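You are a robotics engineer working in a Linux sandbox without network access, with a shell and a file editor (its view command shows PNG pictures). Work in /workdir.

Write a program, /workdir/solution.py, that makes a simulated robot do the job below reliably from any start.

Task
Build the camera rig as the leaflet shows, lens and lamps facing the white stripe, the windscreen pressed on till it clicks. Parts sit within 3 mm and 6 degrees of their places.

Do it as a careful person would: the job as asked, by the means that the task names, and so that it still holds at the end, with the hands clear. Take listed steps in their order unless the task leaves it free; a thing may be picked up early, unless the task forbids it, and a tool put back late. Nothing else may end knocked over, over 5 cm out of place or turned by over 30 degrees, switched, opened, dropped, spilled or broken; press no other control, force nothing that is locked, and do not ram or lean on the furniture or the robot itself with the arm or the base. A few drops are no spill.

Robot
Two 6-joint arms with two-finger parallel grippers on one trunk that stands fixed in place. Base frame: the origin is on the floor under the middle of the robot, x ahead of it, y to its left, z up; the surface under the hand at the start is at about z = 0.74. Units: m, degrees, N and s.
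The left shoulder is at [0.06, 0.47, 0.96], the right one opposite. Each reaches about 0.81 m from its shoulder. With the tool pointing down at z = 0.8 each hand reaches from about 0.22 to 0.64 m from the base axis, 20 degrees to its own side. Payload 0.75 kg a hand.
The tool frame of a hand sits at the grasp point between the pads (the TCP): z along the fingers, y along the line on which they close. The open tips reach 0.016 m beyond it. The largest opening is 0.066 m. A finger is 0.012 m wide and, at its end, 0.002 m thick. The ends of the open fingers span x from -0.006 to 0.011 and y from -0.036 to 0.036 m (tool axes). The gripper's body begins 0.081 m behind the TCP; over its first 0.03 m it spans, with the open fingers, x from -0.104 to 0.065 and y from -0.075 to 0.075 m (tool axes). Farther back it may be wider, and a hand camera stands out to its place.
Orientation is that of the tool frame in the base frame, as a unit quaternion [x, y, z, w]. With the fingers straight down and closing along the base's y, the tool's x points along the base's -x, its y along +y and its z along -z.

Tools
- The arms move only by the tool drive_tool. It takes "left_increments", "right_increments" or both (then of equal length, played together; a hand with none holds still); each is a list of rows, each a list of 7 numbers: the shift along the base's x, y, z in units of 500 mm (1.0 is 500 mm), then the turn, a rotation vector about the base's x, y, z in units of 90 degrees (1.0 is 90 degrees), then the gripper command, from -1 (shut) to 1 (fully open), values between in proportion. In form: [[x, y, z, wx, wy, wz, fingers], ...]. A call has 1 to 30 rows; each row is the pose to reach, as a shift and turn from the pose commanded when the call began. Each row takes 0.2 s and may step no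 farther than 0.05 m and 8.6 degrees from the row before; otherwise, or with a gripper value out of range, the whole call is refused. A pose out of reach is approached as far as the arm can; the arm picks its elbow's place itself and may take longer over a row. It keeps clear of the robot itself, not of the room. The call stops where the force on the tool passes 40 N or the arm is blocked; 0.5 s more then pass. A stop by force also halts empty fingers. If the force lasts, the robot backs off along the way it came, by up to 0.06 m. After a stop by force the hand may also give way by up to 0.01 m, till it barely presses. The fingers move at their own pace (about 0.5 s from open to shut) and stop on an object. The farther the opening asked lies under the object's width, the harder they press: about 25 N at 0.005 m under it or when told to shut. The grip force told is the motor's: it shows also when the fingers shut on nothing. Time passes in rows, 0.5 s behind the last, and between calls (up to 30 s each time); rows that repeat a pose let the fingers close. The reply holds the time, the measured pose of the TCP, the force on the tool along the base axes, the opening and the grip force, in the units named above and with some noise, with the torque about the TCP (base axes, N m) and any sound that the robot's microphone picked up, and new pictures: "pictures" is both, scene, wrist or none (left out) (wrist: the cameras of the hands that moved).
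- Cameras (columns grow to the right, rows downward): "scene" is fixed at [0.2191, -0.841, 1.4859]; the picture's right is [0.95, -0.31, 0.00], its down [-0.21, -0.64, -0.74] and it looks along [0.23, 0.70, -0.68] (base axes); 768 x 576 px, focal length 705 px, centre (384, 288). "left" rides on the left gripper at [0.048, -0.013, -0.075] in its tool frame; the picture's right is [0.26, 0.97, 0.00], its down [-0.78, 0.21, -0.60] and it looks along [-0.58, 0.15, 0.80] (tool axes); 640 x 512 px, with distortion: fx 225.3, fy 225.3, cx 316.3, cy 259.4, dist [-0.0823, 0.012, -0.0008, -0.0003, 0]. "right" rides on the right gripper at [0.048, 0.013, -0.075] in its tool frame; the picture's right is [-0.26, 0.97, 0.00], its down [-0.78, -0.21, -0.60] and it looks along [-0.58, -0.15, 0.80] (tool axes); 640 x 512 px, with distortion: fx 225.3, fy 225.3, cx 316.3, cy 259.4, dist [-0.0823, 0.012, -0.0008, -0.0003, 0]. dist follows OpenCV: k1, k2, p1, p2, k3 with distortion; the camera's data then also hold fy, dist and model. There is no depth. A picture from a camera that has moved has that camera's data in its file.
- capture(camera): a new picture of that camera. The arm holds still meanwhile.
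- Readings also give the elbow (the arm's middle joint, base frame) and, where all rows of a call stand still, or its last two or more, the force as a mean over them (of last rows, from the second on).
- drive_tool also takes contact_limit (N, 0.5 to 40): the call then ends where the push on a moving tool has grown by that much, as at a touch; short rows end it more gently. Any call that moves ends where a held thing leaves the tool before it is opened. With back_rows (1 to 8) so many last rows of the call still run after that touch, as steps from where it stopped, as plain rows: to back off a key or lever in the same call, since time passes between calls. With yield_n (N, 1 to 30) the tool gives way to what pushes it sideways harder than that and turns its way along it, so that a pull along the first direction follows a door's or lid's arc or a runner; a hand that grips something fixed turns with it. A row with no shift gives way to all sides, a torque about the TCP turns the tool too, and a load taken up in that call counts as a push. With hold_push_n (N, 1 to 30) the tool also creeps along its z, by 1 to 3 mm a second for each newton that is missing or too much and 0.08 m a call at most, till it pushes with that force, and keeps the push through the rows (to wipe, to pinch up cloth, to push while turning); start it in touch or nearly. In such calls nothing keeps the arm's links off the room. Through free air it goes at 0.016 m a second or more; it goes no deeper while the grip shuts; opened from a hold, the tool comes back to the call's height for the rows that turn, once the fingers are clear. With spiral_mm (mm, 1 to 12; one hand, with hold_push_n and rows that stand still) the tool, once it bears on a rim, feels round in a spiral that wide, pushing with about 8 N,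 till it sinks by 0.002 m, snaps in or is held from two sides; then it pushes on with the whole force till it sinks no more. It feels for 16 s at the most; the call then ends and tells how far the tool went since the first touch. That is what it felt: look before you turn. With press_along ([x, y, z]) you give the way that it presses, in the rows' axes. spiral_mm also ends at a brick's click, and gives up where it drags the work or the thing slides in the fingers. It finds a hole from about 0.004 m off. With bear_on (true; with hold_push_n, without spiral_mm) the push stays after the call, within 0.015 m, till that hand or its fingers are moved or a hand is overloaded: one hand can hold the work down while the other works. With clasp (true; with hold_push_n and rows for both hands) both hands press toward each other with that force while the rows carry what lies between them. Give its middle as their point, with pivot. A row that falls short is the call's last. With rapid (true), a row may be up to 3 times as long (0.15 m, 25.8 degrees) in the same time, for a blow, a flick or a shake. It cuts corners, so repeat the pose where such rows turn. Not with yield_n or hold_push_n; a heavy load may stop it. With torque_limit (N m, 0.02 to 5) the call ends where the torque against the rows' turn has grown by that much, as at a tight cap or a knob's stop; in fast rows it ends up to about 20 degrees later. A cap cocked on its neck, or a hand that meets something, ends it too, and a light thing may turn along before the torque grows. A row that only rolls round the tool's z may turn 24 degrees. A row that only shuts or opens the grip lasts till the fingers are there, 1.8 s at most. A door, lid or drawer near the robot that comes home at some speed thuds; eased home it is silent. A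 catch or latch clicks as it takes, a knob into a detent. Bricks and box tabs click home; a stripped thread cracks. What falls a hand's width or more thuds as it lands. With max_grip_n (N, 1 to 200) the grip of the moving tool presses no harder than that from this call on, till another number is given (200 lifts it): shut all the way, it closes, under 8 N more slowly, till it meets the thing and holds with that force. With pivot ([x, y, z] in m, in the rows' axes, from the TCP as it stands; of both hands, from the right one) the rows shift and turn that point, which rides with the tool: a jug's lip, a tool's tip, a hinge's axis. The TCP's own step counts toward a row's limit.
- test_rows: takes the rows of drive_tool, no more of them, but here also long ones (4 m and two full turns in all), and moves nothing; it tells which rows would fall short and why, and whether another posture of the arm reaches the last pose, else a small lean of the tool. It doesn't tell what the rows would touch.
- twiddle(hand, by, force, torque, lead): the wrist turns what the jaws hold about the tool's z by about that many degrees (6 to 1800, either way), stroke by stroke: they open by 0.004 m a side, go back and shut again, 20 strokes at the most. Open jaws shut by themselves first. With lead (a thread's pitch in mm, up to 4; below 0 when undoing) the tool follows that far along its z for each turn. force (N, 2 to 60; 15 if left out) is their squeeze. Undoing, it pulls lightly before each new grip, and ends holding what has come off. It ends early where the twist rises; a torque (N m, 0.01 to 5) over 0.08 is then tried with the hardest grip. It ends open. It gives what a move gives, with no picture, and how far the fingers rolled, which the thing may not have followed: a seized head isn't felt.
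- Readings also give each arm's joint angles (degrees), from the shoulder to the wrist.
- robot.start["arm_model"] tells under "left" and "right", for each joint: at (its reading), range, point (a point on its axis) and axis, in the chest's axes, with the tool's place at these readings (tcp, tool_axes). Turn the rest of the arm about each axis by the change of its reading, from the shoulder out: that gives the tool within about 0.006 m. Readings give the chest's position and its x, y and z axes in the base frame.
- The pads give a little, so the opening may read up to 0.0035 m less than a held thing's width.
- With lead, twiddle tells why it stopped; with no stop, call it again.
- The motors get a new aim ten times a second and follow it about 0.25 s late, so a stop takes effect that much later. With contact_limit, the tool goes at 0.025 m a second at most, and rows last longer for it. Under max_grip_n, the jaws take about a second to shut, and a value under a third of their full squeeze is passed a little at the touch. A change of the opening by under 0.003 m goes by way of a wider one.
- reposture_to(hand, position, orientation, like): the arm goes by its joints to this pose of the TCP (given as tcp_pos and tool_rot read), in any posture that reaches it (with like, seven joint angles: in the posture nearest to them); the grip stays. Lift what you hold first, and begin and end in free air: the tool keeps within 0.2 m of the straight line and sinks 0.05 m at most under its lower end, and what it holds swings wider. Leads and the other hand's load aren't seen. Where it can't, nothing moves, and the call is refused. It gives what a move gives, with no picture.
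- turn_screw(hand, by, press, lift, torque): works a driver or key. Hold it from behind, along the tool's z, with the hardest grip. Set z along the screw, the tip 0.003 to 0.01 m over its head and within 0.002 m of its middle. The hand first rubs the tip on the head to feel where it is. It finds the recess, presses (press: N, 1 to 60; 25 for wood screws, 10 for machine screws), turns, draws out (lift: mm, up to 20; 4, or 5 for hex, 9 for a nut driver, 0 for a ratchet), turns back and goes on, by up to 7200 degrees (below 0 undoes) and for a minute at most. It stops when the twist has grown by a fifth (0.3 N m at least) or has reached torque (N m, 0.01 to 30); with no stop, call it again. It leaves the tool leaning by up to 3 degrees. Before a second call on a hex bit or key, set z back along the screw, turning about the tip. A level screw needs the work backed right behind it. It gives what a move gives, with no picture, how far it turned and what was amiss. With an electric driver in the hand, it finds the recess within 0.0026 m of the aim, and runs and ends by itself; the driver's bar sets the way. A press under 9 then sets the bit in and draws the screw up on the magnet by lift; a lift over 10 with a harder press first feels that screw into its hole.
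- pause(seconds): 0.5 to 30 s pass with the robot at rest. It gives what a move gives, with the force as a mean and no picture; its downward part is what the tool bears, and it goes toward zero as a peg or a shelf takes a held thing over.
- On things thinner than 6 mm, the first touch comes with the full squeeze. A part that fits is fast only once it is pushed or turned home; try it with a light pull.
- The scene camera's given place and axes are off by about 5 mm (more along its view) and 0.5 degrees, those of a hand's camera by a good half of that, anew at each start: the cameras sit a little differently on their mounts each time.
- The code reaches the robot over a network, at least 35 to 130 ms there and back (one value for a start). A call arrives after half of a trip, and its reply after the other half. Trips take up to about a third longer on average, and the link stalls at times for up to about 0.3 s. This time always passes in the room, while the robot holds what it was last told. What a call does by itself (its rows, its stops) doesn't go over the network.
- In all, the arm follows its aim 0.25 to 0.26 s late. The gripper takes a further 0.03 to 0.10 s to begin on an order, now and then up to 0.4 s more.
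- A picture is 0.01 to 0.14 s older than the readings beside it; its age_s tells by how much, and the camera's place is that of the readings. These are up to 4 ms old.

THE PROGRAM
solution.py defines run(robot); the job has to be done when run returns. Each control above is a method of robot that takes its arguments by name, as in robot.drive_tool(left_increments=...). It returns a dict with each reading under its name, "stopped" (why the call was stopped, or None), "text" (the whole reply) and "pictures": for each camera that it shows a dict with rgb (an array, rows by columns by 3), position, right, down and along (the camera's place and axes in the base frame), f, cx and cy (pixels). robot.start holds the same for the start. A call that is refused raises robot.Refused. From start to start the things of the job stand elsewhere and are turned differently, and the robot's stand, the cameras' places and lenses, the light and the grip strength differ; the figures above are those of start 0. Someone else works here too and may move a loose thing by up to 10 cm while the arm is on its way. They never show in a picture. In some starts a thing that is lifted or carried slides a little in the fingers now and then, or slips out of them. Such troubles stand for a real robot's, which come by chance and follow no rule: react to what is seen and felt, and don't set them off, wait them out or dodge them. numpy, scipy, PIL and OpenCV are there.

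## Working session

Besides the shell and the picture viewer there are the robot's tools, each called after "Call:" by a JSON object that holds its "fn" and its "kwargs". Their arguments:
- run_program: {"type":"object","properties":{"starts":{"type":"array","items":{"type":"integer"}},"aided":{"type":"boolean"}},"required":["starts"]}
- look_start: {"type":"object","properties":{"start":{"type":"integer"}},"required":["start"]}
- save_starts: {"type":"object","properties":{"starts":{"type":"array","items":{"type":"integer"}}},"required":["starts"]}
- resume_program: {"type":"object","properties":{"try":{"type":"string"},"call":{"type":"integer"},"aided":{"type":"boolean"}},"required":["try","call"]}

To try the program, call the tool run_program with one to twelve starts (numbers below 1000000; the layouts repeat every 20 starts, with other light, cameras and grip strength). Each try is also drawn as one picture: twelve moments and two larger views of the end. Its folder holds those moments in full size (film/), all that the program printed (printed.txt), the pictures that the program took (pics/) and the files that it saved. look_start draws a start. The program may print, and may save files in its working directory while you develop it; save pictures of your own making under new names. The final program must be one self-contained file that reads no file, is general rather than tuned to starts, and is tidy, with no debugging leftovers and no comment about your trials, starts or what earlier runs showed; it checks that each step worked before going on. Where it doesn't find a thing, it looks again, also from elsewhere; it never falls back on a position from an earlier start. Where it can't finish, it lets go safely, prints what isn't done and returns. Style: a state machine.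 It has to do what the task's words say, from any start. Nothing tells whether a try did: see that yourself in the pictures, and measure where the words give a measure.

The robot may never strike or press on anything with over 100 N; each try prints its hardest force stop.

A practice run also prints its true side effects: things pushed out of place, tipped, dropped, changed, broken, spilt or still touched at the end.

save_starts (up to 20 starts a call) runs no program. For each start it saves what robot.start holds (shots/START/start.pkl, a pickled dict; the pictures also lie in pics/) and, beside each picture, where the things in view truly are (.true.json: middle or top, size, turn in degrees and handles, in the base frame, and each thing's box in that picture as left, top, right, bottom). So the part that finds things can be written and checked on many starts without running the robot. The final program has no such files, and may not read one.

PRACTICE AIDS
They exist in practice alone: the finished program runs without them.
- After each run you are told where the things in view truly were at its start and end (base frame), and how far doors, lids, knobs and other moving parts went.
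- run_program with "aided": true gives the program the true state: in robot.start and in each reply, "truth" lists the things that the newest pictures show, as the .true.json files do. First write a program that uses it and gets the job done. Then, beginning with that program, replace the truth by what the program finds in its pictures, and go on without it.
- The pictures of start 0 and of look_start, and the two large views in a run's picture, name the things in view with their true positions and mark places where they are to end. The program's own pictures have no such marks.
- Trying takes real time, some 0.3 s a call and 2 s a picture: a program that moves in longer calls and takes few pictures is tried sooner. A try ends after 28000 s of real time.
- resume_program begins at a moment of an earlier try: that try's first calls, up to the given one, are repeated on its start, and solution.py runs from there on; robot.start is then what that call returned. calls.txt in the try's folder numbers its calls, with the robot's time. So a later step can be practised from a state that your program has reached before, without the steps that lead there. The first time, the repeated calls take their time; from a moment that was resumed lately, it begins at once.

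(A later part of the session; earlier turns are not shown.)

```bash
cd /workdir && cat src/i_job.py
```

```text
# ---------------------------------------------------------------- the job

# Posts of the left hand (x, y, z, heading, tilt); the right hand mirrors them.
PARKED = (0.30, 0.50, 1.05, 0, 10)
OVERLOOK = (0.36, 0.20, 1.07, 0, 25)
LOOK_ROUND = (PARKED, (0.48, 0.30, 0.95, 25, -30), (0.37, 0.18, 0.94, -20, -17), (0.41, 0.26, 0.96, -22, 17),
              (0.56, 0.20, 0.95, -7, 33))
SEARCH_POINTS = np.array([(x, y, TABLE_Z) for y in (0.44, 0.22, 0.0, -0.22, -0.44) for x in (0.33, 0.6)])
BESIDE = np.array([[0, 0], [0, 0], [0, 1.2], [0, -1.2], [1.2, 0], [-1.2, 0]]) * MM     # aims of the tries at a mouth
TOUCH = 7               # the upward force, in N, at which the open fingers have met something
MOST_SETBACKS = 15      # for one step
MOST_STUMBLES = 3       # for one grasp


class State(enum.Enum):
    SURVEY = enum.auto()
    CHOOSE = enum.auto()
    SEARCH = enum.auto()
    APPROACH = enum.auto()
    GRASP = enum.auto()
    CARRY = enum.auto()
    SET_DOWN = enum.auto()
    INSERT = enum.auto()
    PRESS_HOME = enum.auto()
    CHECK = enum.auto()
    INSPECT = enum.auto()
    RECOVER = enum.auto()
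    FINISH = enum.auto()
    DONE = enum.auto()


def least_gap(shape, place, seat):
    """The twist from a seat to a place in the seat's axes, less the turn that leaves the shape alike; and that turn."""
    local, period = inv(seat) @ place, 2 * np.pi / shape.symmetry if shape.symmetry else 1e-9
    alike = pose(rot_z(period * np.round(np.arctan2(local[1, 0] - local[0, 1], local[0, 0] + local[1, 1]) / period)))
    return gap(local @ inv(alike), np.eye(4)), alike


def squared(shape, T):
    """A part's pose in the tool's axes once the pads have turned it square."""
    closing = T[1, :3] * (np.abs(T[1, :3]) == np.abs(T[1, :3]).max() if shape.symmetry else [1, 1, 0])
    axis, pads = T[:3, :3] @ unit(closing), pose(p=PAD)
    return pads @ pose(turn(unit(np.cross(axis, [0, 1, 0])) * np.arccos(min(axis[1], 1)))) @ inv(pads) @ T


class Job:
    """The state machine: each state is the method of its name and gives the next state."""

    def __init__(self, robot):
        self.robot, self.world = robot, World(robot.start)
        self.belief, self.planner, self.driver = self.world.belief, Planner(self.world), Driver(robot, self.world)
        self.lenient = Planner(self.world, margin=-0.5 * MM, grace=3 * MM)
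        self.built, self.setbacks = {}, collections.Counter()
        self.name = "left"                      # the hand at work
        self.step = self.part = self.way = None
        self.origin = self.first_hold = None    # where the part in the hand was taken up, and how it sat then
        self.held_width = self.held_share = 0   # its width, and the share of its edges that the last picture met
        self.only_moving = False                # whether that part goes to a stop whatever its grasp
        self.stumbles = 0                       # setbacks since it was taken up
        self.views, self.lost_at, self.unchecked, self.doubted = [], None, [], set()
        self.clicked = self.inspected = False

    def run(self):
        """A setback, a refused call or a fit that breaks down leads to recovery."""
        state = State.SURVEY
        while state is not State.DONE:
            try:
                state = getattr(self, state.name.lower())()
            except (Setback, self.robot.Refused, ValueError) as setback:
                print(f"{self.step.name if self.step else 'look round'}: {setback}")
                state = State.DONE if state is State.FINISH else State.RECOVER

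    # ---- what is at hand

    @property
    def hand(self):
        return self.world.hands[self.name]

    @property
    def holding(self):
        return self.part is not None and self.part.parent is self.hand

    @property
    def host(self):
        return self.built[self.step.host]

    @property
    def seat(self):
        return self.host.place() @ self.step.seat

    @property
    def slipped_out(self):
        return self.world.openings[self.name] < max(self.held_width - 4 * MM, 0.6 * self.held_width)

    @property
    def held_square(self):
        return norm(gap(squared(self.part.shape, self.part.T), self.part.T)[3:]) < 7 * DEG

    @property
    def next_step(self):
        return next((step for step in STEPS if step.name not in self.built), None)

    @property
    def can_go_on(self):
        return self.next_step is None or not self.world.lacking("base", "leaflet") and self.loose(self.next_step.kind)

    def loose(self, kind=None):
        return [body for body in self.world.bodies if body.kind in GRIPS and kind in (None, body.kind)
                and body not in self.built.values()]

    # ---- looking

    def see(self, reply, doubtful=(), calibrate=False):
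        """Takes in the picture of the hand at work."""
        view = self.world.view(self.name, reply["pictures"][self.name], calibrate)
        self.world.observe(view, doubtful)
        return view

    def see_with_both(self, reply, calibrate=False):
        """Takes in the pictures of both hands, and finds the base in them if it is missing."""
        for name in HANDS:
            view = self.world.view(name, reply["pictures"][name], calibrate)
            self.keep(view)
            if self.world.lacking("base"):
                find_base(self.world, view)
            self.world.observe(view)

    def see_scene(self):
        self.keep(self.world.view("scene", self.robot.capture(camera="scene")["pictures"]["scene"]))
        self.world.observe(self.views[-1])

    def look_at(self, point):
        """Looks at a point from a side that the kept views don't show. Gives the view, or None if no hand can."""
        lookout = self.planner.lookout(point, [view.camera.place()[:3, 3] for view in self.views])
        if lookout is None:
            return None
        self.driver.arms[lookout[0]].opening = FULL_OPENING
        self.keep(self.see(self.travel(*lookout, look=True)))
        return self.views[-1]

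    def absent(self, body, needed=GOOD_FIT):
        """Whether looks from two more sides show neither a thing nor what it bears where they should be."""
        borne, in_sight = [other for other in self.world.bodies if other.rides_on(body)], False
        for view in filter(None, (self.look_at(body.middle()) for _ in range(2))):
            if view.confirms(body, needed) or any(view.confirms(other, SURE_FIT) for other in borne):
                in_sight = False
                break
            in_sight |= body in view.shares
        self.doubted.discard(body)
        self.world.missed.discard(body)
        return in_sight

    def scan(self, point):
        """Looks at a point once more, and adds the missing things that the last views show and a new one bears out."""
        self.look_at(point)
        if len(self.views) < 2:
            return
        known, views = set(self.world.bodies), self.views[-3:]
        take_stock(self.world, views, GROUPS[:1])
        if not self.world.lacking("base"):
            self.find_in_seats(registered(views))
            find_in_racks(self.world, registered(views))
            for kind in self.world.lacking(*GRIPS):
                mouths = [(self.built[step.host].place() @ step.seat, step.depth * MM) for step in STEPS
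                          if step.kind == kind and step.host in self.built and step.name not in self.built]
                find_fallen(self.world, registered(views), kind, point, mouths)
            take_stock(self.world, views, GROUPS[1:])
        for part in self.loose():
            if part not in known and part in self.world.bodies and self.absent(part, (GOOD_FIT + SURE_FIT) / 2):
                self.world.remove(part)
        self.unchecked += [part for part in self.loose() if part not in known]

    def find_in_seats(self, views):
        """Adds the missing parts that sit in their seats; a hidden one shows by the part that it bears."""
        hosts = dict(self.built, base=self.world.of_kind("base")[0])
        for step in STEPS:
            if step.name not in hosts and step.host in hosts and self.world.lacking(step.kind):
                seat = hosts[step.host].place() @ step.seat
                bears = any(mean_share(self.world, views, SHAPES[upper.kind], seat @ upper.seat) > SURE_FIT
                            for upper in STEPS if upper.host == step.name)
                part = adopt(self.world, views, step.kind, step.seat, spread(1.0, 1.5), hosts[step.host],
                             0 if bears else SURE_FIT)
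                hosts.update({step.name: part} if part else {})

    def keep(self, view):
        """Keeps a view for later, with the camera's place as it is now."""
        if view.camera.parent is not None:
            view.camera = self.belief.snapshot(view.camera)
        self.views.append(view)
        if self.step and len(self.views) > 3:
            self.views[-4].maps.clear()

    def forget_views(self):
        for view in self.views:
            if view.camera not in self.world.cameras.values():
                self.belief.remove(view.camera)
        self.views = []

    def lose(self, body, view=None):
        """Gives up a thing's place; a picture that should have shown it may show where it is now."""
        middle = body.middle()
        self.setbacks[self.step] += 1
        self.world.remove(body)
        beneath = relief(self.world, grid_around(middle, 0.04, GRID_STEP)).max()
        self.lost_at = np.r_[middle[:2], min(beneath, middle[2])]
        self.built = {name: part for name, part in self.built.items() if part in self.world.bodies}
        self.part = None
        if view:
            self.keep(view)
        return State.SEARCH

    # ---- moving

    def posted(self, name, x, y, z, heading, tilt):
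        chain = self.world.hands[name].chain
        return chain.inverse(pose(aimed(-chain.sign * heading * DEG, tilt * DEG), (x, -chain.sign * y, z)))

    def post_both(self, post):
        """Takes both open hands to a post above the things, for a picture from each."""
        for arm in self.driver.arms.values():
            arm.opening = FULL_OPENING
        return self.driver.travel({name: [self.posted(name, *post)] for name in HANDS}, look=True)

    def travel(self, name, goal, look=False):
        """Takes an arm to the joint readings, clear of all things; the other arm is parked first."""
        for other in HANDS:
            if other != name:
                self.park(other)
        self.name = name
        return self.follow_route(name, goal, look)

    def follow_route(self, name, goal, look=False):
        path = self.planner.route(name, goal, self.driver.arms[name].opening or self.world.openings[name],
                                  self.part if self.holding else None)
        if path is None:
            raise Setback("no clear way")
        return self.driver.travel({name: path}, look)

    def park(self, name):
        goal = self.posted(name, *PARKED)
        if np.abs(self.world.hands[name].q - goal).max() > 5 * DEG:
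            self.follow_route(name, goal)

    def reading(self, name, tool):
        return self.driver.arms[name].readings([tool])[0]

    def back_off(self, look=False):
        return self.driver.glide(self.name, [backed(self.hand.place(), STANDOFF)], look, 20 * MM)

    # ---- the part in the hand

    def push(self, force, look=False):
        """Pushes the part down with a force; with none, relaxes the arm."""
        return self.driver.push(self.name, -force * UP, self.part.T[:3, 3] if self.holding else PAD, look)

    def lower(self, distance, stride):
        """Lowers the part for as long as it follows, with a light push where it sticks. Tells whether it got so far."""
        def height():
            return self.part.place()[2, 3]

        goal = height() - distance
        while height() > goal:
            before, way = height(), min(stride, height() - goal + 2 * MM)
            self.driver.slide(self.name, [shifted(self.hand.place(), -way * UP)])
            if height() > max(goal, before - max(way / 2, 1 * MM)):
                self.push(3)
            if height() > before - 1 * MM:
                break
        return height() <= goal

    def let_go(self):
        """Relaxes the arm, opens the fingers, draws them back and looks at the part."""
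        part = self.part
        self.push(0)
        self.belief.attach(part, self.host if self.way.seats else None)
        self.belief.loosen(part, spread(1.0, 2.0))
        if self.way.seats:
            miss, alike = least_gap(part.shape, part.place(), self.seat)
            drop = max(miss[2], 0) / 2
            doubt = spread(1.0, 1.0, 1.5 + drop / MM, 2.0, 2.0, 2.0)
            self.belief.reset(part, shifted(self.step.seat, drop * UP) @ alike, doubt)
            self.allow_for_play()
        self.driver.grip(self.name, self.world.openings[self.name] + LET_GO_BY + 2 * MM)
        return self.see(self.back_off(look=True), doubtful=[part])

    def put_down(self):
        """Lowers the part onto whatever is under it, and lets go."""
        self.way.seats = False
        with contextlib.suppress(Setback):
            self.lower(self.part.middle()[2] - TABLE_Z, 10 * MM)
        self.let_go()

    def allow_for_play(self):
        """The parts under the seat may have rocked in their pockets."""
        body = self.host
        while body.parent is not None:
            self.belief.loosen(body, spread(0.2, 0.2, 0.05, 0.7, 0.7, 0.7))
            body = body.parent

    def see_held(self, reply, as_planned=True):
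        """Takes in a picture with the part in the hand, where it may have slid between the pads."""
        if self.slipped_out:
            raise Setback("the part has slipped out")
        part, before = self.part, self.part.T
        self.belief.loosen(part, spread(1.5, 0.2, 1.5, 0.5, 3.0, 0.5))
        view = self.see(reply)
        if view.shares.get(part, 0) < max(self.held_share - 0.06, SURE_FIT):
            T = slid_to(self.world, view, part, [before, self.first_hold])
            if T is not None:
                self.belief.reset(part, T, spread(2.0, 0.6, 2.0, 1.0, 3.0, 1.0))
                self.world.track(view, part)
        if not view.confirms(part):
            raise Setback("can't see how the part sits in the hand")
        self.held_share = view.shares[part]
        if self.held_square:
            self.belief.pin(part, squared(part.shape, part.T), spread(99, 99, 99, 0.5, 99, 0.5))
        if (np.abs(gap(part.T, before)) < spread(1.0, 1.5)).all():
            self.belief.pin(part, before, spread(0.5, 0.7))
        if as_planned and (np.abs(gap(part.T, inv(self.way.tool))) > spread(5.0, 7.0)).any():
            raise Setback("the part has slid in the fingers")

    def take_back(self):
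        """Turns the part's way round, to where it was taken up; its grasp and its seat are in doubt from now on."""
        if self.way.seats:
            self.world.botched.append((self.part.kind, self.way.tool, self.way.width))
            self.doubted.add(self.host)
        self.way, self.only_moving = dataclasses.replace(self.way, target=self.origin, seats=False), True

    def aim(self, height, beside=(0, 0)):
        """The tool's pose that has the part's foot a height over its seat."""
        alike = least_gap(self.part.shape, self.part.place(), self.seat)[1]
        return self.seat @ pose(p=(*beside, height)) @ alike @ inv(self.part.T)

    def miss(self):
        """How the part lies against its seat."""
        return least_gap(self.part.shape, self.part.place(), self.seat)[0]

    def creep_to(self, height, beside=(0, 0), look=False, slack=1.2):
        sigma = spread(0.3, 0.3, slack, 0.7, 0.7, 0.6 if self.part.shape.symmetry else 5.0)
        return self.driver.creep(self.name, self.aim(height, beside), self.part.T[:3, 3], -UP, sigma, look)

    def accept(self, part):
        """Counts the step as done if the part sits in its seat."""
        miss, alike = least_gap(part.shape, part.place(), self.seat)
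        if (np.abs(miss) > spread(3.0, 3.0, 3.5, 6, 6, 6)).any() or part.kind == "windscreen" and not self.clicked:
            return False
        self.belief.attach(part, self.host)
        part.T = part.T @ inv(alike)
        self.belief.pin(part, self.step.seat, spread(0.4, 0.4, 0.4, 0.6, 0.6, 1.2))
        self.built[self.step.name] = part
        return True

    # ---- states

    def survey(self):
        """Looks round with both hands and finds the things."""
        self.see_with_both(self.robot.start, calibrate=True)
        for post in LOOK_ROUND:
            self.see_with_both(self.post_both(post), calibrate=post in LOOK_ROUND[:2])
            if post is PARKED:
                self.see_scene()
        take_stock(self.world, self.views)
        self.forget_views()
        self.world.missed.clear()
        self.unchecked, self.step = self.loose(), self.next_step
        return State.SEARCH

    def choose(self):
        """Clears up doubts about the things, then picks the next step, its part and the way to take it."""
        self.part, self.step = None, self.next_step
        if self.setbacks[self.step] > MOST_SETBACKS:
            return State.FINISH
        for body in self.world.bodies:
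            if body in self.world.missed | self.doubted and self.absent(body):
                return self.lose(body)
        if self.step is None:
            return State.FINISH if self.inspected else State.INSPECT
        if self.lost_at is not None or not self.can_go_on:
            return State.SEARCH
        self.forget_views()
        self.built["base"], = self.world.of_kind("base")
        parts = self.loose(self.step.kind)
        if any(map(self.accept, parts)):
            return State.CHOOSE
        self.only_moving = True
        while self.unchecked and self.setbacks[self.step] < MOST_SETBACKS // 2:
            self.part = self.unchecked[-1]
            self.way = self.part in self.loose() and self.planner.rescue(self.part, self.built["base"])
            if self.way:
                return State.APPROACH
            self.unchecked.pop()
        self.only_moving = False
        parts = [part for part in parts if overlaps(part.shape, self.seat, [part])] or parts
        ways = {part: self.planner.pick(part, self.seat, self.step) or self.lenient.pick(part, self.seat, self.step)
                or self.planner.shift(part) or self.lenient.shift(part) for part in parts}
        self.way = cheapest(ways.values())
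        if self.way is None:
            self.lose(parts[0])
            raise Setback("no way to take the part")
        self.part = next(part for part, way in ways.items() if way is self.way)
        return State.APPROACH

    def search(self):
        """Looks for what is missing: around where it was, then all over."""
        points = SEARCH_POINTS
        if self.lost_at is not None:
            below = np.r_[self.lost_at[:2], TABLE_Z]
            points = [self.lost_at, self.lost_at, below, below, *points[np.argsort(norm(points - below))]]
        self.lost_at = None
        for point in points:
            if self.world.lacking("base", "leaflet", *GRIPS):
                self.scan(point)
        if not self.can_go_on:
            self.forget_views()
            self.setbacks[self.step] += MOST_SETBACKS // 3
            raise Setback("the part isn't to be seen")
        return State.CHOOSE

    def approach(self):
        """Brings the open fingers round the part, with a look from afar and one from close by."""
        part, way = self.part, self.way
        self.driver.arms[way.hand].opening = min(way.width + OPEN_BY, FULL_OPENING)
        reply = self.travel(way.hand, self.reading(way.hand, backed(part.place() @ way.tool, STANDOFF)), look=True)
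        self.belief.loosen(part, spread(2.0, 2.0, 0.3, 0.3, 0.3, 3.0))
        view = self.see(reply, doubtful=[part], calibrate=True)
        other_way = turned_over(self.world, view, part)
        if other_way is not None:
            self.belief.attach(part, None)
            self.belief.reset(part, other_way, spread(1.5, 1.5))
            self.world.track(view, part)
            raise Setback("the part lies the other way round")
        if not view.confirms(part):
            return self.lose(part, view)
        if self.world.missed and not self.setbacks[self.step]:
            raise Setback("something nearby may have moved")
        tool = part.place() @ way.tool
        view = self.see(self.driver.glide(way.hand, [backed(tool, STANDOFF - 8 * MM), backed(tool, 12 * MM)], True))
        if not view.confirms(part):
            return self.lose(part, self.see(self.back_off(look=True)))
        for _ in range(3):
            tool = part.place() @ way.tool
            reply = self.driver.creep(way.hand, tool, PAD, tool[:3, 2], spread(0.5, 0.5, 0.8, 1.0, 1.0, 1.0))
            if reply[way.hand + "_ft_force"][2] > TOUCH:
                self.push(0)
                break
            if (np.abs(gap(inv(tool) @ self.hand.place(), np.eye(4))) < spread(1.8, 1.2, 1.8, 2.0, 3.0, 2.0)).all():
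                break
        return State.GRASP

    def grasp(self):
        """Shuts the fingers, checks the width, lifts the part and looks at how it sits."""
        part, self.origin, self.stumbles = self.part, self.part.place(), 0
        with contextlib.suppress(Setback):
            self.driver.grip(self.name, 0)
        self.held_width = self.world.openings[self.name]
        narrowest = min(grip[1] for grip in GRIPS[part.kind]) * MM
        if not max(narrowest - 4.5 * MM, narrowest / 4) < self.held_width < self.way.width + 1.5 * MM:
            self.belief.loosen(part, spread(3.0, 3.0, 0.5, 1.0, 1.0, 8.0))
            self.driver.grip(self.name, self.way.width + OPEN_BY)
            raise Setback("the fingers missed the part")
        self.belief.attach(part, self.hand)
        self.first_hold, self.held_share, T = part.T, 1.0, squared(part.shape, part.T)
        centred = shifted(T, [0, -apply(T @ self.way.tool, PAD)[1], 0])
        self.belief.reset(part, centred, spread(1.0, 0.7, 1.0, 0.7, 1.5, 0.7))
        self.see_held(self.driver.glide(self.name, [shifted(self.hand.place(), LIFT * UP)], look=True), False)
        return State.CARRY

    def carry(self):
        """Plans anew for the grasp as it is, and carries the part over its seat or its stop."""
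        part = self.part
        self.way.tool, self.held_share = inv(part.T), 1.0
        if not self.only_moving:
            grasp = Grasps(self.way.tool[None], np.array([self.held_width]), np.zeros(1))
            plan = self.lenient.onward if self.held_square else self.lenient.stop
            way = plan(part, {self.name: grasp}, self.seat, self.step)
            if not (self.way.seats or way and way.seats):
                cost = self.lenient.appraise(self.name, part, self.way.target, grasp, LET_GO_BY, HOVER)[0, 0]
                way = self.way if np.isfinite(cost) else way
            self.setbacks[self.step] += way is None or way.seats < self.way.seats
            if way is None and self.way.seats:
                self.take_back()
            self.way = way or self.way
        tool = shifted(self.way.target, (HOVER + self.way.seats * self.step.depth * MM) * UP) @ self.way.tool
        reply = self.travel(self.name, self.reading(self.name, tool), look=True)
        if self.way.seats:
            self.allow_for_play()
        self.see_held(reply)
        if self.way.seats and self.host in self.world.missed:
            self.take_back()
            raise Setback("the seat isn't where it was")
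        return State.INSERT if self.way.seats else State.SET_DOWN

    def set_down(self):
        """Leaves the part on the table."""
        part = self.part
        self.setbacks[self.step] += 1
        self.driver.slide(self.name, [shifted(self.way.target, h * UP) @ inv(part.T) for h in (12 * MM, -2 * MM)])
        self.push(1.5)
        view = self.let_go()
        if not view.confirms(part):
            return self.lose(part, view)
        if (np.abs(gap(resting(part, TABLE_Z), part.place())) < spread(5.0, 6.0)).all():
            self.belief.pin(part, resting(part, TABLE_Z), RESTING * [100, 100, 2, 2, 2, 100])
        return State.CHOOSE

    def insert(self):
        """Lines the part up over the mouth by sight and lets it in; from the rim it looks and tries again."""
        depth = self.step.depth * MM
        inside = max(depth - 6 * MM, depth / 2)
        self.driver.heard_click = False
        self.see_held(self.driver.glide(self.name, [self.aim(depth + 10 * MM)], look=True, pace=10 * MM))
        self.see_held(self.creep_to(depth + 5 * MM, look=True))
        for beside in BESIDE * (1 + self.setbacks[self.step] % 3 / 2):
            for height in (3.5, 3.0, 2.5):
                miss = self.miss() - np.r_[beside, np.zeros(4)]
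                if norm(miss[:2]) < 0.8 * MM and norm(miss[3:]) < 2.5 * DEG and miss[2] < depth + 7 * MM:
                    break
                self.creep_to(min(miss[2], depth + height * MM), beside)
            self.creep_to(inside - 1.5 * MM, beside, slack=0.8)
            if self.miss()[2] > inside:
                self.push(3)
            if self.miss()[2] < depth - 2 * MM and self.lower(self.miss()[2] - inside, 5 * MM):
                return State.PRESS_HOME
            self.allow_for_play()
            self.see_held(self.push(0, look=True))
            if self.miss()[2] < inside:
                return State.PRESS_HOME
            self.see_held(self.driver.glide(self.name, [self.aim(depth + 5 * MM)], look=True))
        raise Setback("the part won't go in")

    def press_home(self):
        """Slides the part down to its seat; the windscreen is pressed on till it clicks."""
        self.lower(self.miss()[2] - 2 * MM, 14 * MM)
        if self.step.kind != "windscreen":
            if self.miss()[2] > 4 * MM:
                self.push(7)
            if self.miss()[2] > 6 * MM:
                self.see_held(self.push(0, look=True))
            return State.CHECK
        for force in (7, 12, 17, 22):
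            if not self.driver.heard_click and self.miss()[2] > -4 * MM:
                self.push(force)
        self.clicked = self.driver.heard_click
        if not self.clicked:
            self.stumbles += MOST_STUMBLES
            raise Setback("no click")
        return State.CHECK

    def check(self):
        """Lets go and makes sure by sight, from more sides where one leaves doubt, that the part sits in its place."""
        part, view = self.part, self.let_go()
        self.keep(view)
        if view.shares.get(part, 0) < SURE_FIT and self.absent(part):
            return self.lose(part)
        for _ in range(2):
            if self.accept(part):
                return State.CHOOSE
            self.belief.loosen(part, spread(1.0, 1.0, 3.0, 2.0, 2.0, 2.0))
            self.look_at(part.middle())
        self.belief.attach(part, None)
        if not self.accept(part):
            raise Setback("the part isn't in its place")
        return State.CHOOSE

    def inspect(self):
        """Looks at the whole rig once more, with all three cameras."""
        self.inspected = True
        for name in HANDS:
            self.park(name)
        self.see_scene()
        self.see_with_both(self.post_both(OVERLOOK))
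        return State.CHOOSE

    def recover(self):
        """Gets the hand clear after a setback, and goes on unless there were too many."""
        self.setbacks[self.step] += 1
        if self.holding and self.slipped_out:
            self.lose(self.part)
            self.driver.grip(self.name, FULL_OPENING)
        if self.setbacks[self.step] > MOST_SETBACKS + 2:
            return State.FINISH
        self.stumbles += 1
        if self.holding and self.stumbles > 2 * MOST_STUMBLES + 1:
            self.put_down()
        if self.holding:
            over_seat = self.way.seats and norm(self.miss()[:2]) < 10 * MM
            sunk = max(self.step.depth * MM - self.miss()[2], 0) if over_seat else 0
            self.push(0)
            with contextlib.suppress(Setback):
                self.driver.glide(self.name, [shifted(self.hand.place(), (HOVER + sunk) * UP)])
            if self.stumbles > MOST_STUMBLES or self.setbacks[self.step] > MOST_SETBACKS:
                self.take_back()
            return State.RECOVER if self.slipped_out else State.CARRY
        if self.planner.arm_clearance(self.name, self.hand.place()[None], self.hand.q[None], FULL_OPENING) < AMPLE:
            with contextlib.suppress(Setback):
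                self.back_off()
        return State.CHOOSE

    def finish(self):
        """Tells what isn't done, puts down what is held and draws the hands clear."""
        undone = [step.name for step in STEPS if step.name not in self.built]
        print("Not done: " + ", ".join(undone) if undone else "The rig is built.")
        if self.holding:
            self.put_down()
        for name in HANDS:
            with contextlib.suppress(Setback):
                self.park(name)
        return State.DONE


def run(robot):
    Job(robot).run()
```

```bash
cd /workdir && cat src/f_finder.py
```

```text
# ---------------------------------------------------------------- finding things

TABLE_AREA = (0.19, 0.9, -0.64, 0.64)
GRID_STEP = 5 * MM
GROUPS = (("base",), ("left rack", "right rack"), ("leaflet",), ("camera", "lamp"),     # the large things first
          ("riser", "windscreen", "battery"), ("holder", "microphone", "remote"), ("pole", "filter", "drive"))


def likeness(views, shape, places, slack):
    """How well the views show the shape at each of the places: edges times colours, from 0 to 1."""
    edges, colours, edges_seen, colours_seen = np.zeros((4, len(places)))
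    middles = places[:, :3, :3] @ shape.centre + places[:, :3, 3]
    for view in views:
        to_camera = inv(view.camera.place())
        middle = apply(to_camera, middles)
        which = np.flatnonzero(view.sees(middle) | (shape.radius > 0.2 * norm(middle)))
        if not len(which):
            continue
        T = (to_camera @ places[which]).astype(np.float32)
        eye = unit(-(middle[which, None] @ T[:, :3, :3])[:, 0])
        angles = np.c_[np.arctan2(eye[:, 1], eye[:, 0]), np.arcsin(eye[:, 2].clip(-1, 1))]
        keys, index = np.unique((angles / (15 * DEG)).round().astype(int) @ [100, 1], return_inverse=True)
        templates = [shape.template((key + 50) // 100, (key + 50) % 100 - 50) for key in keys]
        points, along, tones = (np.array(field)[index] for field in zip(*templates))
        R = np.swapaxes(T[:, :3, :3], 1, 2)
        points, along = points.astype(np.float32) @ R + T[:, None, :3, 3], along.astype(np.float32) @ R
        uv = view.project(points)
        rows, columns = view.cells(uv)
        seen = view.sees(points, uv) * np.minimum(view.f / norm(middle[which]) / 700, 1.5)[:, None]
        n = along.shape[1]
        tangent = along[..., :2] * points[:, :n, 2:] - points[:, :n, :2] * along[..., 2:]
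        bins = (bin_of(tangent) + BINS // 2) % BINS
        edges[which] += (view.edges_near(slack, bins, rows[:, :n], columns[:, :n]) * seen[:, :n]).mean(1)
        colours[which] += (view.tone_map()[tones, rows[:, n:], columns[:, n:]] * seen[:, n:]).mean(1)
        edges_seen[which] += seen[:, :n].mean(1)
        colours_seen[which] += seen[:, n:].mean(1)
    return edges / (edges_seen + 0.15) / 255 * (colours / (colours_seen + 0.05) / 255)


def tone_grid(views, tone, grid):
    """How well the views agree that the points of a grid have a tone, where no known thing explains it."""
    total, seen = np.zeros((2,) + grid.shape[:2], np.float32)
    for view in views:
        points = apply(inv(view.camera.place()), grid).astype(np.float32)
        uv = view.project(points)
        cells = view.cells(uv)
        sees = view.sees(points, uv) & (view.explained[cells] == 0)
        total += view.tone_map()[tone][cells] * sees / 255
        seen += sees
    return total / (seen + 0.3)


def colour_hints(views, shape, rest, grid):
    """For each point of a level grid, how well the colours there and around suit the shape, and at which yaw."""
    yaws = np.linspace(0, np.pi, int(np.pi * shape.radius / (12 * MM)), endpoint=False)
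    hints, half = np.ones((len(yaws),) + grid.shape[:2], np.float32), int(shape.radius / GRID_STEP) + 5
    for tone in np.unique(shape.tones):
        spots = apply(rest, shape.spots[shape.tones == tone])
        if TONES[tone] in ("white", "pale") or norm(spots.mean(0)[:2]) > 15 * MM:
            continue
        agreement = tone_grid(views, tone, grid + UP * spots[:, 2].mean())
        for layer, yaw in zip(hints, yaws):
            inside = np.zeros((2 * half + 1,) * 2, np.float32)
            corners = (spots @ rot_z(yaw).T)[:, 1::-1] / GRID_STEP + half
            cv2.fillConvexPoly(inside, cv2.convexHull(corners.round().astype(np.int32)), 1)
            around = cv2.dilate(inside, np.ones((9, 9))) - cv2.dilate(inside, np.ones((5, 5)))
            layer *= cv2.filter2D(agreement, -1, inside / inside.sum() - 0.8 * around / around.sum()).clip(0.01)
    return hints.max(0), yaws[hints.argmax(0)]


def strongest_apart(xy, merit, distance, count):
    """Indices of the best entries that lie a distance apart."""
    chosen, merit = [], merit.copy()
    while len(chosen) < count and merit.max() > 0:
        chosen.append(merit.argmax())
        merit[norm(xy - xy[chosen[-1]]) < distance] = 0
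    return chosen


def overlaps(shape, place, bodies):
    """Whether the core of the shape would lie within one of the bodies, or the other way round."""
    def within(a, place_a, b, place_b):
        core = a.centre + np.r_[np.eye(3), -np.eye(3), np.zeros((1, 3))] * (a.bounds[1] - a.centre) * 0.6
        core = apply(inv(place_b) @ place_a, core)
        return any(((core > low) & (core < high)).all(1).any() for low, high in b.boxes)

    return any(within(shape, place, body.shape, body.place()) or within(body.shape, body.place(), shape, place)
               for body in bodies if norm(body.middle() - place[:3, 3]) < body.shape.radius + 2 * shape.radius)


def narrowed(world, views, shape, clouds, reach, freedom, settle=lambda places: places):
    """The likeliest places, with their likeness, that clouds of poses of a shape's middle narrow down to."""
    middle = pose(p=shape.centre)

    def best_of(clouds, slack):
        batches = [settle(batch) for batch in in_batches(clouds.reshape(-1, 4, 4))]
        merit = np.concatenate([likeness(views, shape, batch @ inv(middle), slack) for batch in batches])
        clouds, merit = np.concatenate(batches).reshape(clouds.shape), merit.reshape(clouds.shape[:2])
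        return np.take_along_axis(clouds, np.argsort(-merit, 1)[:, :8, None, None], 1), merit.max(1)

    clouds, merit = best_of(clouds, 7 if shape.radius > 0.05 else 3)
    stages = ((3, 0.35 * reach, 8), (3, 0.2 * reach, 6), (1, 1.5 * MM, 5), (1, 0.7 * MM, 4))
    for slack, step, count in (stage for stage in stages for _ in range(sum(freedom) // 3)):
        clouds = clouds[strongest_apart(clouds[:, 0, :2, 3], merit + 1e-6, reach, count)]
        uprights = np.eye(3)[np.abs(clouds[:, :2, 2, :3]).argmax(-1)]
        seeds = np.concatenate([clouds, clouds[:, :2] @ pose(turn(np.pi * uprights))], 1)
        scatter = np.repeat([step, 1.5 * step / shape.radius], 3) * freedom
        drawn = nudge(np.repeat(seeds, 10, 1), world.rng.normal(size=(len(clouds), 100, 6)) * scatter)
        clouds, merit = best_of(np.concatenate([seeds, drawn], 1), slack)
    return list(zip(merit, clouds[:, 0] @ inv(middle)))


def on_table(world, views, shape, rest):
    """The likeliest places of a shape that rests on the table in a given way, with their likeness."""
    grid = table_grid(*TABLE_AREA, GRID_STEP)
    hints, yaws = colour_hints(views, shape, rest, grid)
    hints[relief(world, grid) > TABLE_Z] = 0
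    hints *= (hints > 0.15 * hints.max()) * np.where(hints >= cv2.dilate(hints, np.ones((5, 5))), 1, 0.6)
    grid, yaws, reach = grid.reshape(-1, 3), yaws.ravel(), min(0.35 * shape.radius, 25 * MM)
    peaks = strongest_apart(grid, hints.ravel(), 1.5 * reach, 12)
    if not peaks:
        return []
    scatter = world.rng.uniform(-1, 1, (len(peaks), 400 if shape.radius > 0.05 else 150, 3))
    yaws = yaws[peaks, None] + scatter[..., 2] * (0.2 if shape.radius > 0.1 else np.pi / 2)
    yaws[:, ::2] += np.pi
    clouds = pose(rot_z(yaws), grid[peaks, None] + scatter * [reach, reach, 0]) @ rest @ pose(p=shape.centre)
    return narrowed(world, views, shape, clouds, reach, (1, 1, 0, 0, 0, 1))


def relief(world, grid):
    """The height of the known things over the points of a grid on the table; nothing lies on the leaflet."""
    heights = np.full(grid.shape[:2], TABLE_Z, np.float32)
    boxes = [(apply(body.place(), box_corners(box)), body.kind) for body in world.bodies for box in body.shape.boxes]
    for corners, kind in sorted(boxes + [(box_corners(PLATFORM), "leaflet")], key=lambda box: box[0][:, 2].max()):
        cells = ((corners - grid[0, 0]) / (grid[1, 1, 0] - grid[0, 0, 0]))[:, 1::-1].round().astype(np.int32)
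        cv2.fillConvexPoly(heights, cv2.convexHull(cells), float(corners[:, 2].max() + (kind == "leaflet")))
    return heights


def new_edges(world, view):
    """How sharp the edges are that belong to no known thing, nor to the leaflet's print."""
    known, to_camera = np.zeros_like(view.sight), inv(view.camera.place())
    for outline in filter(None, (world.outline(view, body.shape, body.place(), [body]) for body in world.bodies)):
        known[view.cells(view.project(outline.points))] = 1
    for leaflet in world.of_kind("leaflet"):
        known |= view.hull(apply(to_camera @ leaflet.place(), leaflet.shape.edges[:, 0]), 4)
    detail = norm(view.image - cv2.GaussianBlur(view.image, (0, 0), 1.3))
    return ((detail - 1.5) / 3).clip(0, 1) * (cv2.dilate(known, np.ones((7, 7))) == 0) * (view.sight > 0)


def anyhow(world, views, shape, around):
    """The likeliest places of a shape that lies around a point in any way, also on other things or against them."""
    grid = grid_around(around, 0.25, GRID_STEP / 2)
    heights, skin = relief(world, grid), np.concatenate([shape.edges[:, 0], shape.ridges[:, 0], shape.spots[::3]])
    skin = skin - shape.centre

    def settle(middles):
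        points = apply(middles, skin)
        cells = ((points - grid[0, 0])[..., :2] / (GRID_STEP / 2)).round().astype(int).clip(0, len(heights) - 1)
        room = (points[..., 2] - heights[cells[..., 0], cells[..., 1]]).min(-1)
        return shifted(middles, (room.clip(-2 * MM, 2 * MM) - room)[..., None] * UP)

    floor = np.dstack([grid[..., :2], heights])[::2, ::2][heights[::2, ::2] < TABLE_Z + 0.2]
    spots = np.concatenate([floor + UP * half for half in np.unique(np.diff(shape.bounds, axis=0) / 2)])
    hints, seen = np.zeros((2, len(spots)))
    for view in views:
        points = apply(inv(view.camera.place()), spots)
        uv, size = view.project(points), 0.4 * shape.radius * view.f / norm(around - view.camera.place()[:3, 3])
        tone = cv2.dilate(view.tone_map()[np.unique(shape.tones)].max(0), np.ones((5, 5))) / np.float32(255)
        hint = cv2.GaussianBlur(new_edges(world, view) * tone, (0, 0), size)[view.cells(uv)]
        hints += np.log(hint + 0.01) * view.sees(points, uv)
        seen += view.sees(points, uv)
    reach = min(0.5 * shape.radius, 20 * MM)
    peaks = strongest_apart(spots, np.exp(hints / seen.clip(1)) * (seen > 1), reach, 20)
    if not peaks:
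        return []
    count, rests = 1200, np.array(shape.rests())[:, :3, :3]
    turns = rot_z(world.rng.uniform(0, 2 * np.pi, count)) @ rests[np.arange(count) % len(rests)]
    turns[count // 2:] = Rotation.from_quat(world.rng.normal(size=(count // 2, 4))).as_matrix()
    clouds = pose(turns, spots[peaks, None] + world.rng.normal(size=(len(peaks), count, 3)) * 0.4 * reach)
    return narrowed(world, views, shape, clouds, reach, (1,) * 6, settle)


def askew(world, views, shape, seat, depth):
    """The likeliest places of a shape that has stuck on its way into a seat; a third of it may be hidden there."""
    rise = np.sqrt(world.rng.uniform(size=(8, 1200, 1)))
    twists = world.rng.normal(size=(8, 1200, 6)) * spread(5.0, 5.0, 2.0, 22.0, 22.0, 8.0) * rise
    clouds = seat @ nudge(pose(p=shape.centre + rise * depth * UP), twists)
    offers = narrowed(world, views, shape, clouds, 0.2 * shape.radius, (1,) * 6)
    return [(1.5 * merit, place) for merit, place in offers]


def mark_explained(views, bodies):
    """Marks the pixels of the known things and of the plate that the arms stand on."""
    plate = [PLATFORM * [1, 0, 1] + [[0, y, 0], [0, y + 0.122, 0]] for y in np.arange(-5, 5) * 0.122]
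    boxes = [box_corners(box) for box in plate] + [apply(body.place(), box_corners(box)) for body in bodies
                                                   if body.kind != "leaflet" for box in body.shape.boxes]
    for view in views:
        to_camera = inv(view.camera.place())
        view.explained = np.any([view.hull(apply(to_camera, corners), 1) for corners in boxes], 0)


RESTING = spread(2.0, 2.0, 0.15, 0.1, 0.1, 3.0)     # doubt about a thing just found on a flat surface
LYING = spread(2.0, 2.0, 1.0, 2.0, 2.0, 3.0)
SURE_LIKENESS = 0.3


def best_views(world, views, shape, place):
    """The views that show a shape at a place, with its outline in each; the fullest first."""
    pairs = [(view, world.outline(view, shape, place)) for view in views]
    return sorted((pair for pair in pairs if pair[1]), key=lambda pair: -len(pair[1].points))


def mean_share(world, views, shape, place):
    """The share of a shape's edges that the best views meet close to a place."""
    return np.mean([outline.fit(view, np.diag(spread(1.5, 1.5) ** 2), np.zeros(6), 3)[3]
                    for view, outline in best_views(world, views, shape, place)[:3]] or 0.0)


def adopt(world, views, kind, T, sigma=RESTING, parent=None, needed=GOOD_FIT):
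    """Adds a thing to the world if it is over the table and the views confirm its edges. Gives the body or None."""
    place = T if parent is None else parent.place() @ T
    nearest = apply(place, box_corners(np.array(SHAPES[kind].bounds)))[:, 0].min()
    if nearest < TABLE_AREA[0] - 15 * MM or mean_share(world, views, SHAPES[kind], place) < needed:
        return None
    views, body = best_views(world, views, SHAPES[kind], place)[:4], world.add(kind, T, sigma, parent)
    for view, _ in views:
        world.track(view, body)
    return body


def lettering_shown(view, shape, place):
    """By how many points the view shows more print than blank where the shape should bear letters."""
    T = inv(view.camera.place()) @ place
    points = apply(T, shape.lettering[~shape.hides(inv(T)[:3, 3], shape.lettering)])
    rows, columns = view.cells(view.project(points[view.sees(points)]))
    return (view.edges_near(1, slice(None), rows, columns).max(0) / 255 - 0.3).sum()


def evidence_for(world, view, body, place, sigma, about=None):
    """How much the view speaks for a body at its best place near a given one, and that place."""
    share, place = world.trial(view, body.shape, place, sigma, [body], about)
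    outline = world.outline(view, body.shape, place, [body])
    return (share - 0.35) * np.sqrt(outline.weights).sum() if outline and share >= GOOD_FIT else 0.0, place


def slid_to(world, view, body, guesses):
    """Another pose between the pads, near one of the guesses, that the view shows clearly more of; else None."""
    def evidence(place, *sigmas):
        for sigma in sigmas:
            merit, place = evidence_for(world, view, body, place, sigma, tool @ pose(p=PAD))
        return merit, place

    tool = body.parent.place()
    down = tool[:3, :3] @ (-tool[2, :3] * [1, 0, 1])
    sliding, swinging = (spread(4.0, 0.5, 4.0, 0.6, angle, 0.6) for angle in (4.0, 12.0))
    starts = [(slide, sliding) for slide in (0, 7, 14, 22, 30)] + [(0, swinging), (8, swinging), (0, spread(3.0, 6.0))]
    offers = [evidence(shifted(tool @ T, drop * MM * down), sigma, sliding) for T in guesses for drop, sigma in starts]
    merit, place = evidence(max(offers, key=lambda offer: offer[0])[1], sliding)
    return inv(tool) @ place if merit > 1.45 * evidence(body.place(), spread(0.5, 0.7))[0] + 0.5 else None


def turned_over(world, view, body):
    """The body's place turned by half a turn, if the view shows clearly more of it there; else None."""
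    def evidence(place):
        merit, place = evidence_for(world, view, body, place, spread(2.5, 2.5))
        return merit and merit + lettering_shown(view, shape, place), place

    shape = body.shape
    centre = pose(p=[0, 0, shape.centre[2]])
    turns = [rot_z(np.pi)] * (shape.symmetry == 1)
    if body.place()[2, 2] < 0.7 or len(shape.lettering):
        turns += [rot_x(np.pi), rot_y(np.pi)]
    present, offers = turns and evidence(body.place()), []
    for half_turn in (centre @ pose(R) @ inv(centre) for R in turns):
        merit, place = evidence(present[1] @ half_turn)
        if merit > 1.15 * max(present[0], 0) and merit > 1.15 * evidence(place @ half_turn)[0]:
            offers.append((merit, place))
    return max(offers, key=lambda offer: offer[0], default=(0, None))[1]


def find(world, views, wanted, rests=slice(0, 1)):
    """Looks on the table for up to the wanted number of each kind, and adds what it finds to the world."""
    mark_explained(views, world.bodies)
    shapes = {kind: SHAPES["plan" if kind == "leaflet" else kind] for kind in wanted}
    offers = [(merit, kind, place) for kind, shape in shapes.items() for rest in shape.rests()[rests]
              for merit, place in on_table(world, views, shape, rest)]
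    found = []
    for merit, kind, place in sorted(offers, key=lambda offer: -offer[0]):
        if merit > SURE_LIKENESS and world.lacking(kind) and not overlaps(shapes[kind], place, world.bodies):
            found.append(adopt(world, views, kind, place, RESTING if place[2, 2] > 0.9 else LYING))
    return any(found)


def find_fallen(world, views, kind, around, mouths=()):
    """Looks around a point, and in mouths (seat, depth), for a thing that has fallen, and adds it to the world."""
    shape = SHAPES[kind]
    places = sum((askew(world, views, shape, *mouth) for mouth in mouths), anyhow(world, views, shape, around))
    offers = [(mean_share(world, views, shape, place), merit, place)
              for merit, place in places if merit > 0.7 * SURE_LIKENESS]
    for share, merit, place in sorted(offers, key=lambda offer: -offer[0] ** 2 * offer[1]):
        sure = share > SURE_FIT and share ** 2 * merit > SURE_FIT ** 2 * SURE_LIKENESS
        if sure and world.lacking(kind) and not overlaps(shape, place, world.of_kind(kind)):
            adopt(world, views, kind, place, spread(2.0, 3.0))


def find_base(world, view):
    """Finds the base in one picture whose camera's place is only roughly known."""
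    shape, camera, offers = SHAPES["base"], view.camera.place(), []
    for _, rough in sorted(on_table(world, [view], shape, shape.rests()[0]), key=lambda offer: -offer[0])[:3]:
        for place in (rough, rough @ pose(rot_z(np.pi))):
            for _ in range(2):
                place = world.trial(view, shape, place, spread(8.0, 3.0))[1]
            if view.sees(apply(inv(camera) @ place, shape.spots)).mean() > 0.55:
                offers.append((likeness([view], shape, place[None], 1)[0], place))
    merit, place = max(offers, key=lambda offer: offer[0], default=(0, None))
    if merit > 0.45:
        base = world.add("base", place, spread(30.0, 10.0))
        world.track(view, base, spread(1.0, 0.3))
        world.belief.pin(base, resting(base, TABLE_Z), np.where(RESTING < 0.2 * np.repeat([MM, DEG], 3), RESTING, 1))


def resting(body, level):
    """The body's place, set flat on a level in the nearest of its ways to lie."""
    place = body.place()
    up = place[2, :3] * [0, 0, 1] if body.shape.symmetry == 0 and abs(place[2, 2]) > 0.7 else place[2, :3]
    if body.shape.symmetry or abs(up[2]) > 0.7:
        up = np.where(np.abs(up) == np.abs(up).max(), np.sign(up), 0)
        depth = (box_corners(np.array(body.shape.bounds)) @ up).min()
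    else:
        up, depth = unit(up * [1, 1, 0]), body.shape.bounds[0][0]
    R = turn(np.cross(place[:3, :3] @ up, UP)) @ place[:3, :3]
    R = turn(np.cross(R @ up, UP)) @ R
    return pose(R, np.r_[(body.middle() - R @ body.shape.centre)[:2], level - depth])


def registered(views):
    """The views whose camera's place has been checked against a known thing."""
    return [view for view in views if any(map(view.confirms, view.shares))]


def find_in_racks(world, views):
    for rack in world.of_kind("left rack") + world.of_kind("right rack"):
        for kind, foot in RACK_STOCK[rack.kind]:
            seat = pose(p=np.array(foot) * MM)
            if world.lacking(kind) and not overlaps(SHAPES[kind], rack.place() @ seat, world.of_kind(kind)):
                adopt(world, views, kind, seat, spread(0.7, 1.5), rack)


def take_stock(world, views, groups=GROUPS):
    """Adds what is missing of groups of things."""
    def observe():
        for view in views:
            world.observe(view)

    for view in views:
        if world.lacking("base"):
            find_base(world, view)
    observe()
    for group in groups:
        find_in_racks(world, registered(views))
        if world.lacking(*group) and find(world, registered(views), world.lacking(*group)):
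            observe()
        if world.lacking(*group) and group[0] in GRIPS:
            find(world, registered(views), world.lacking(*group), slice(1, None))
```

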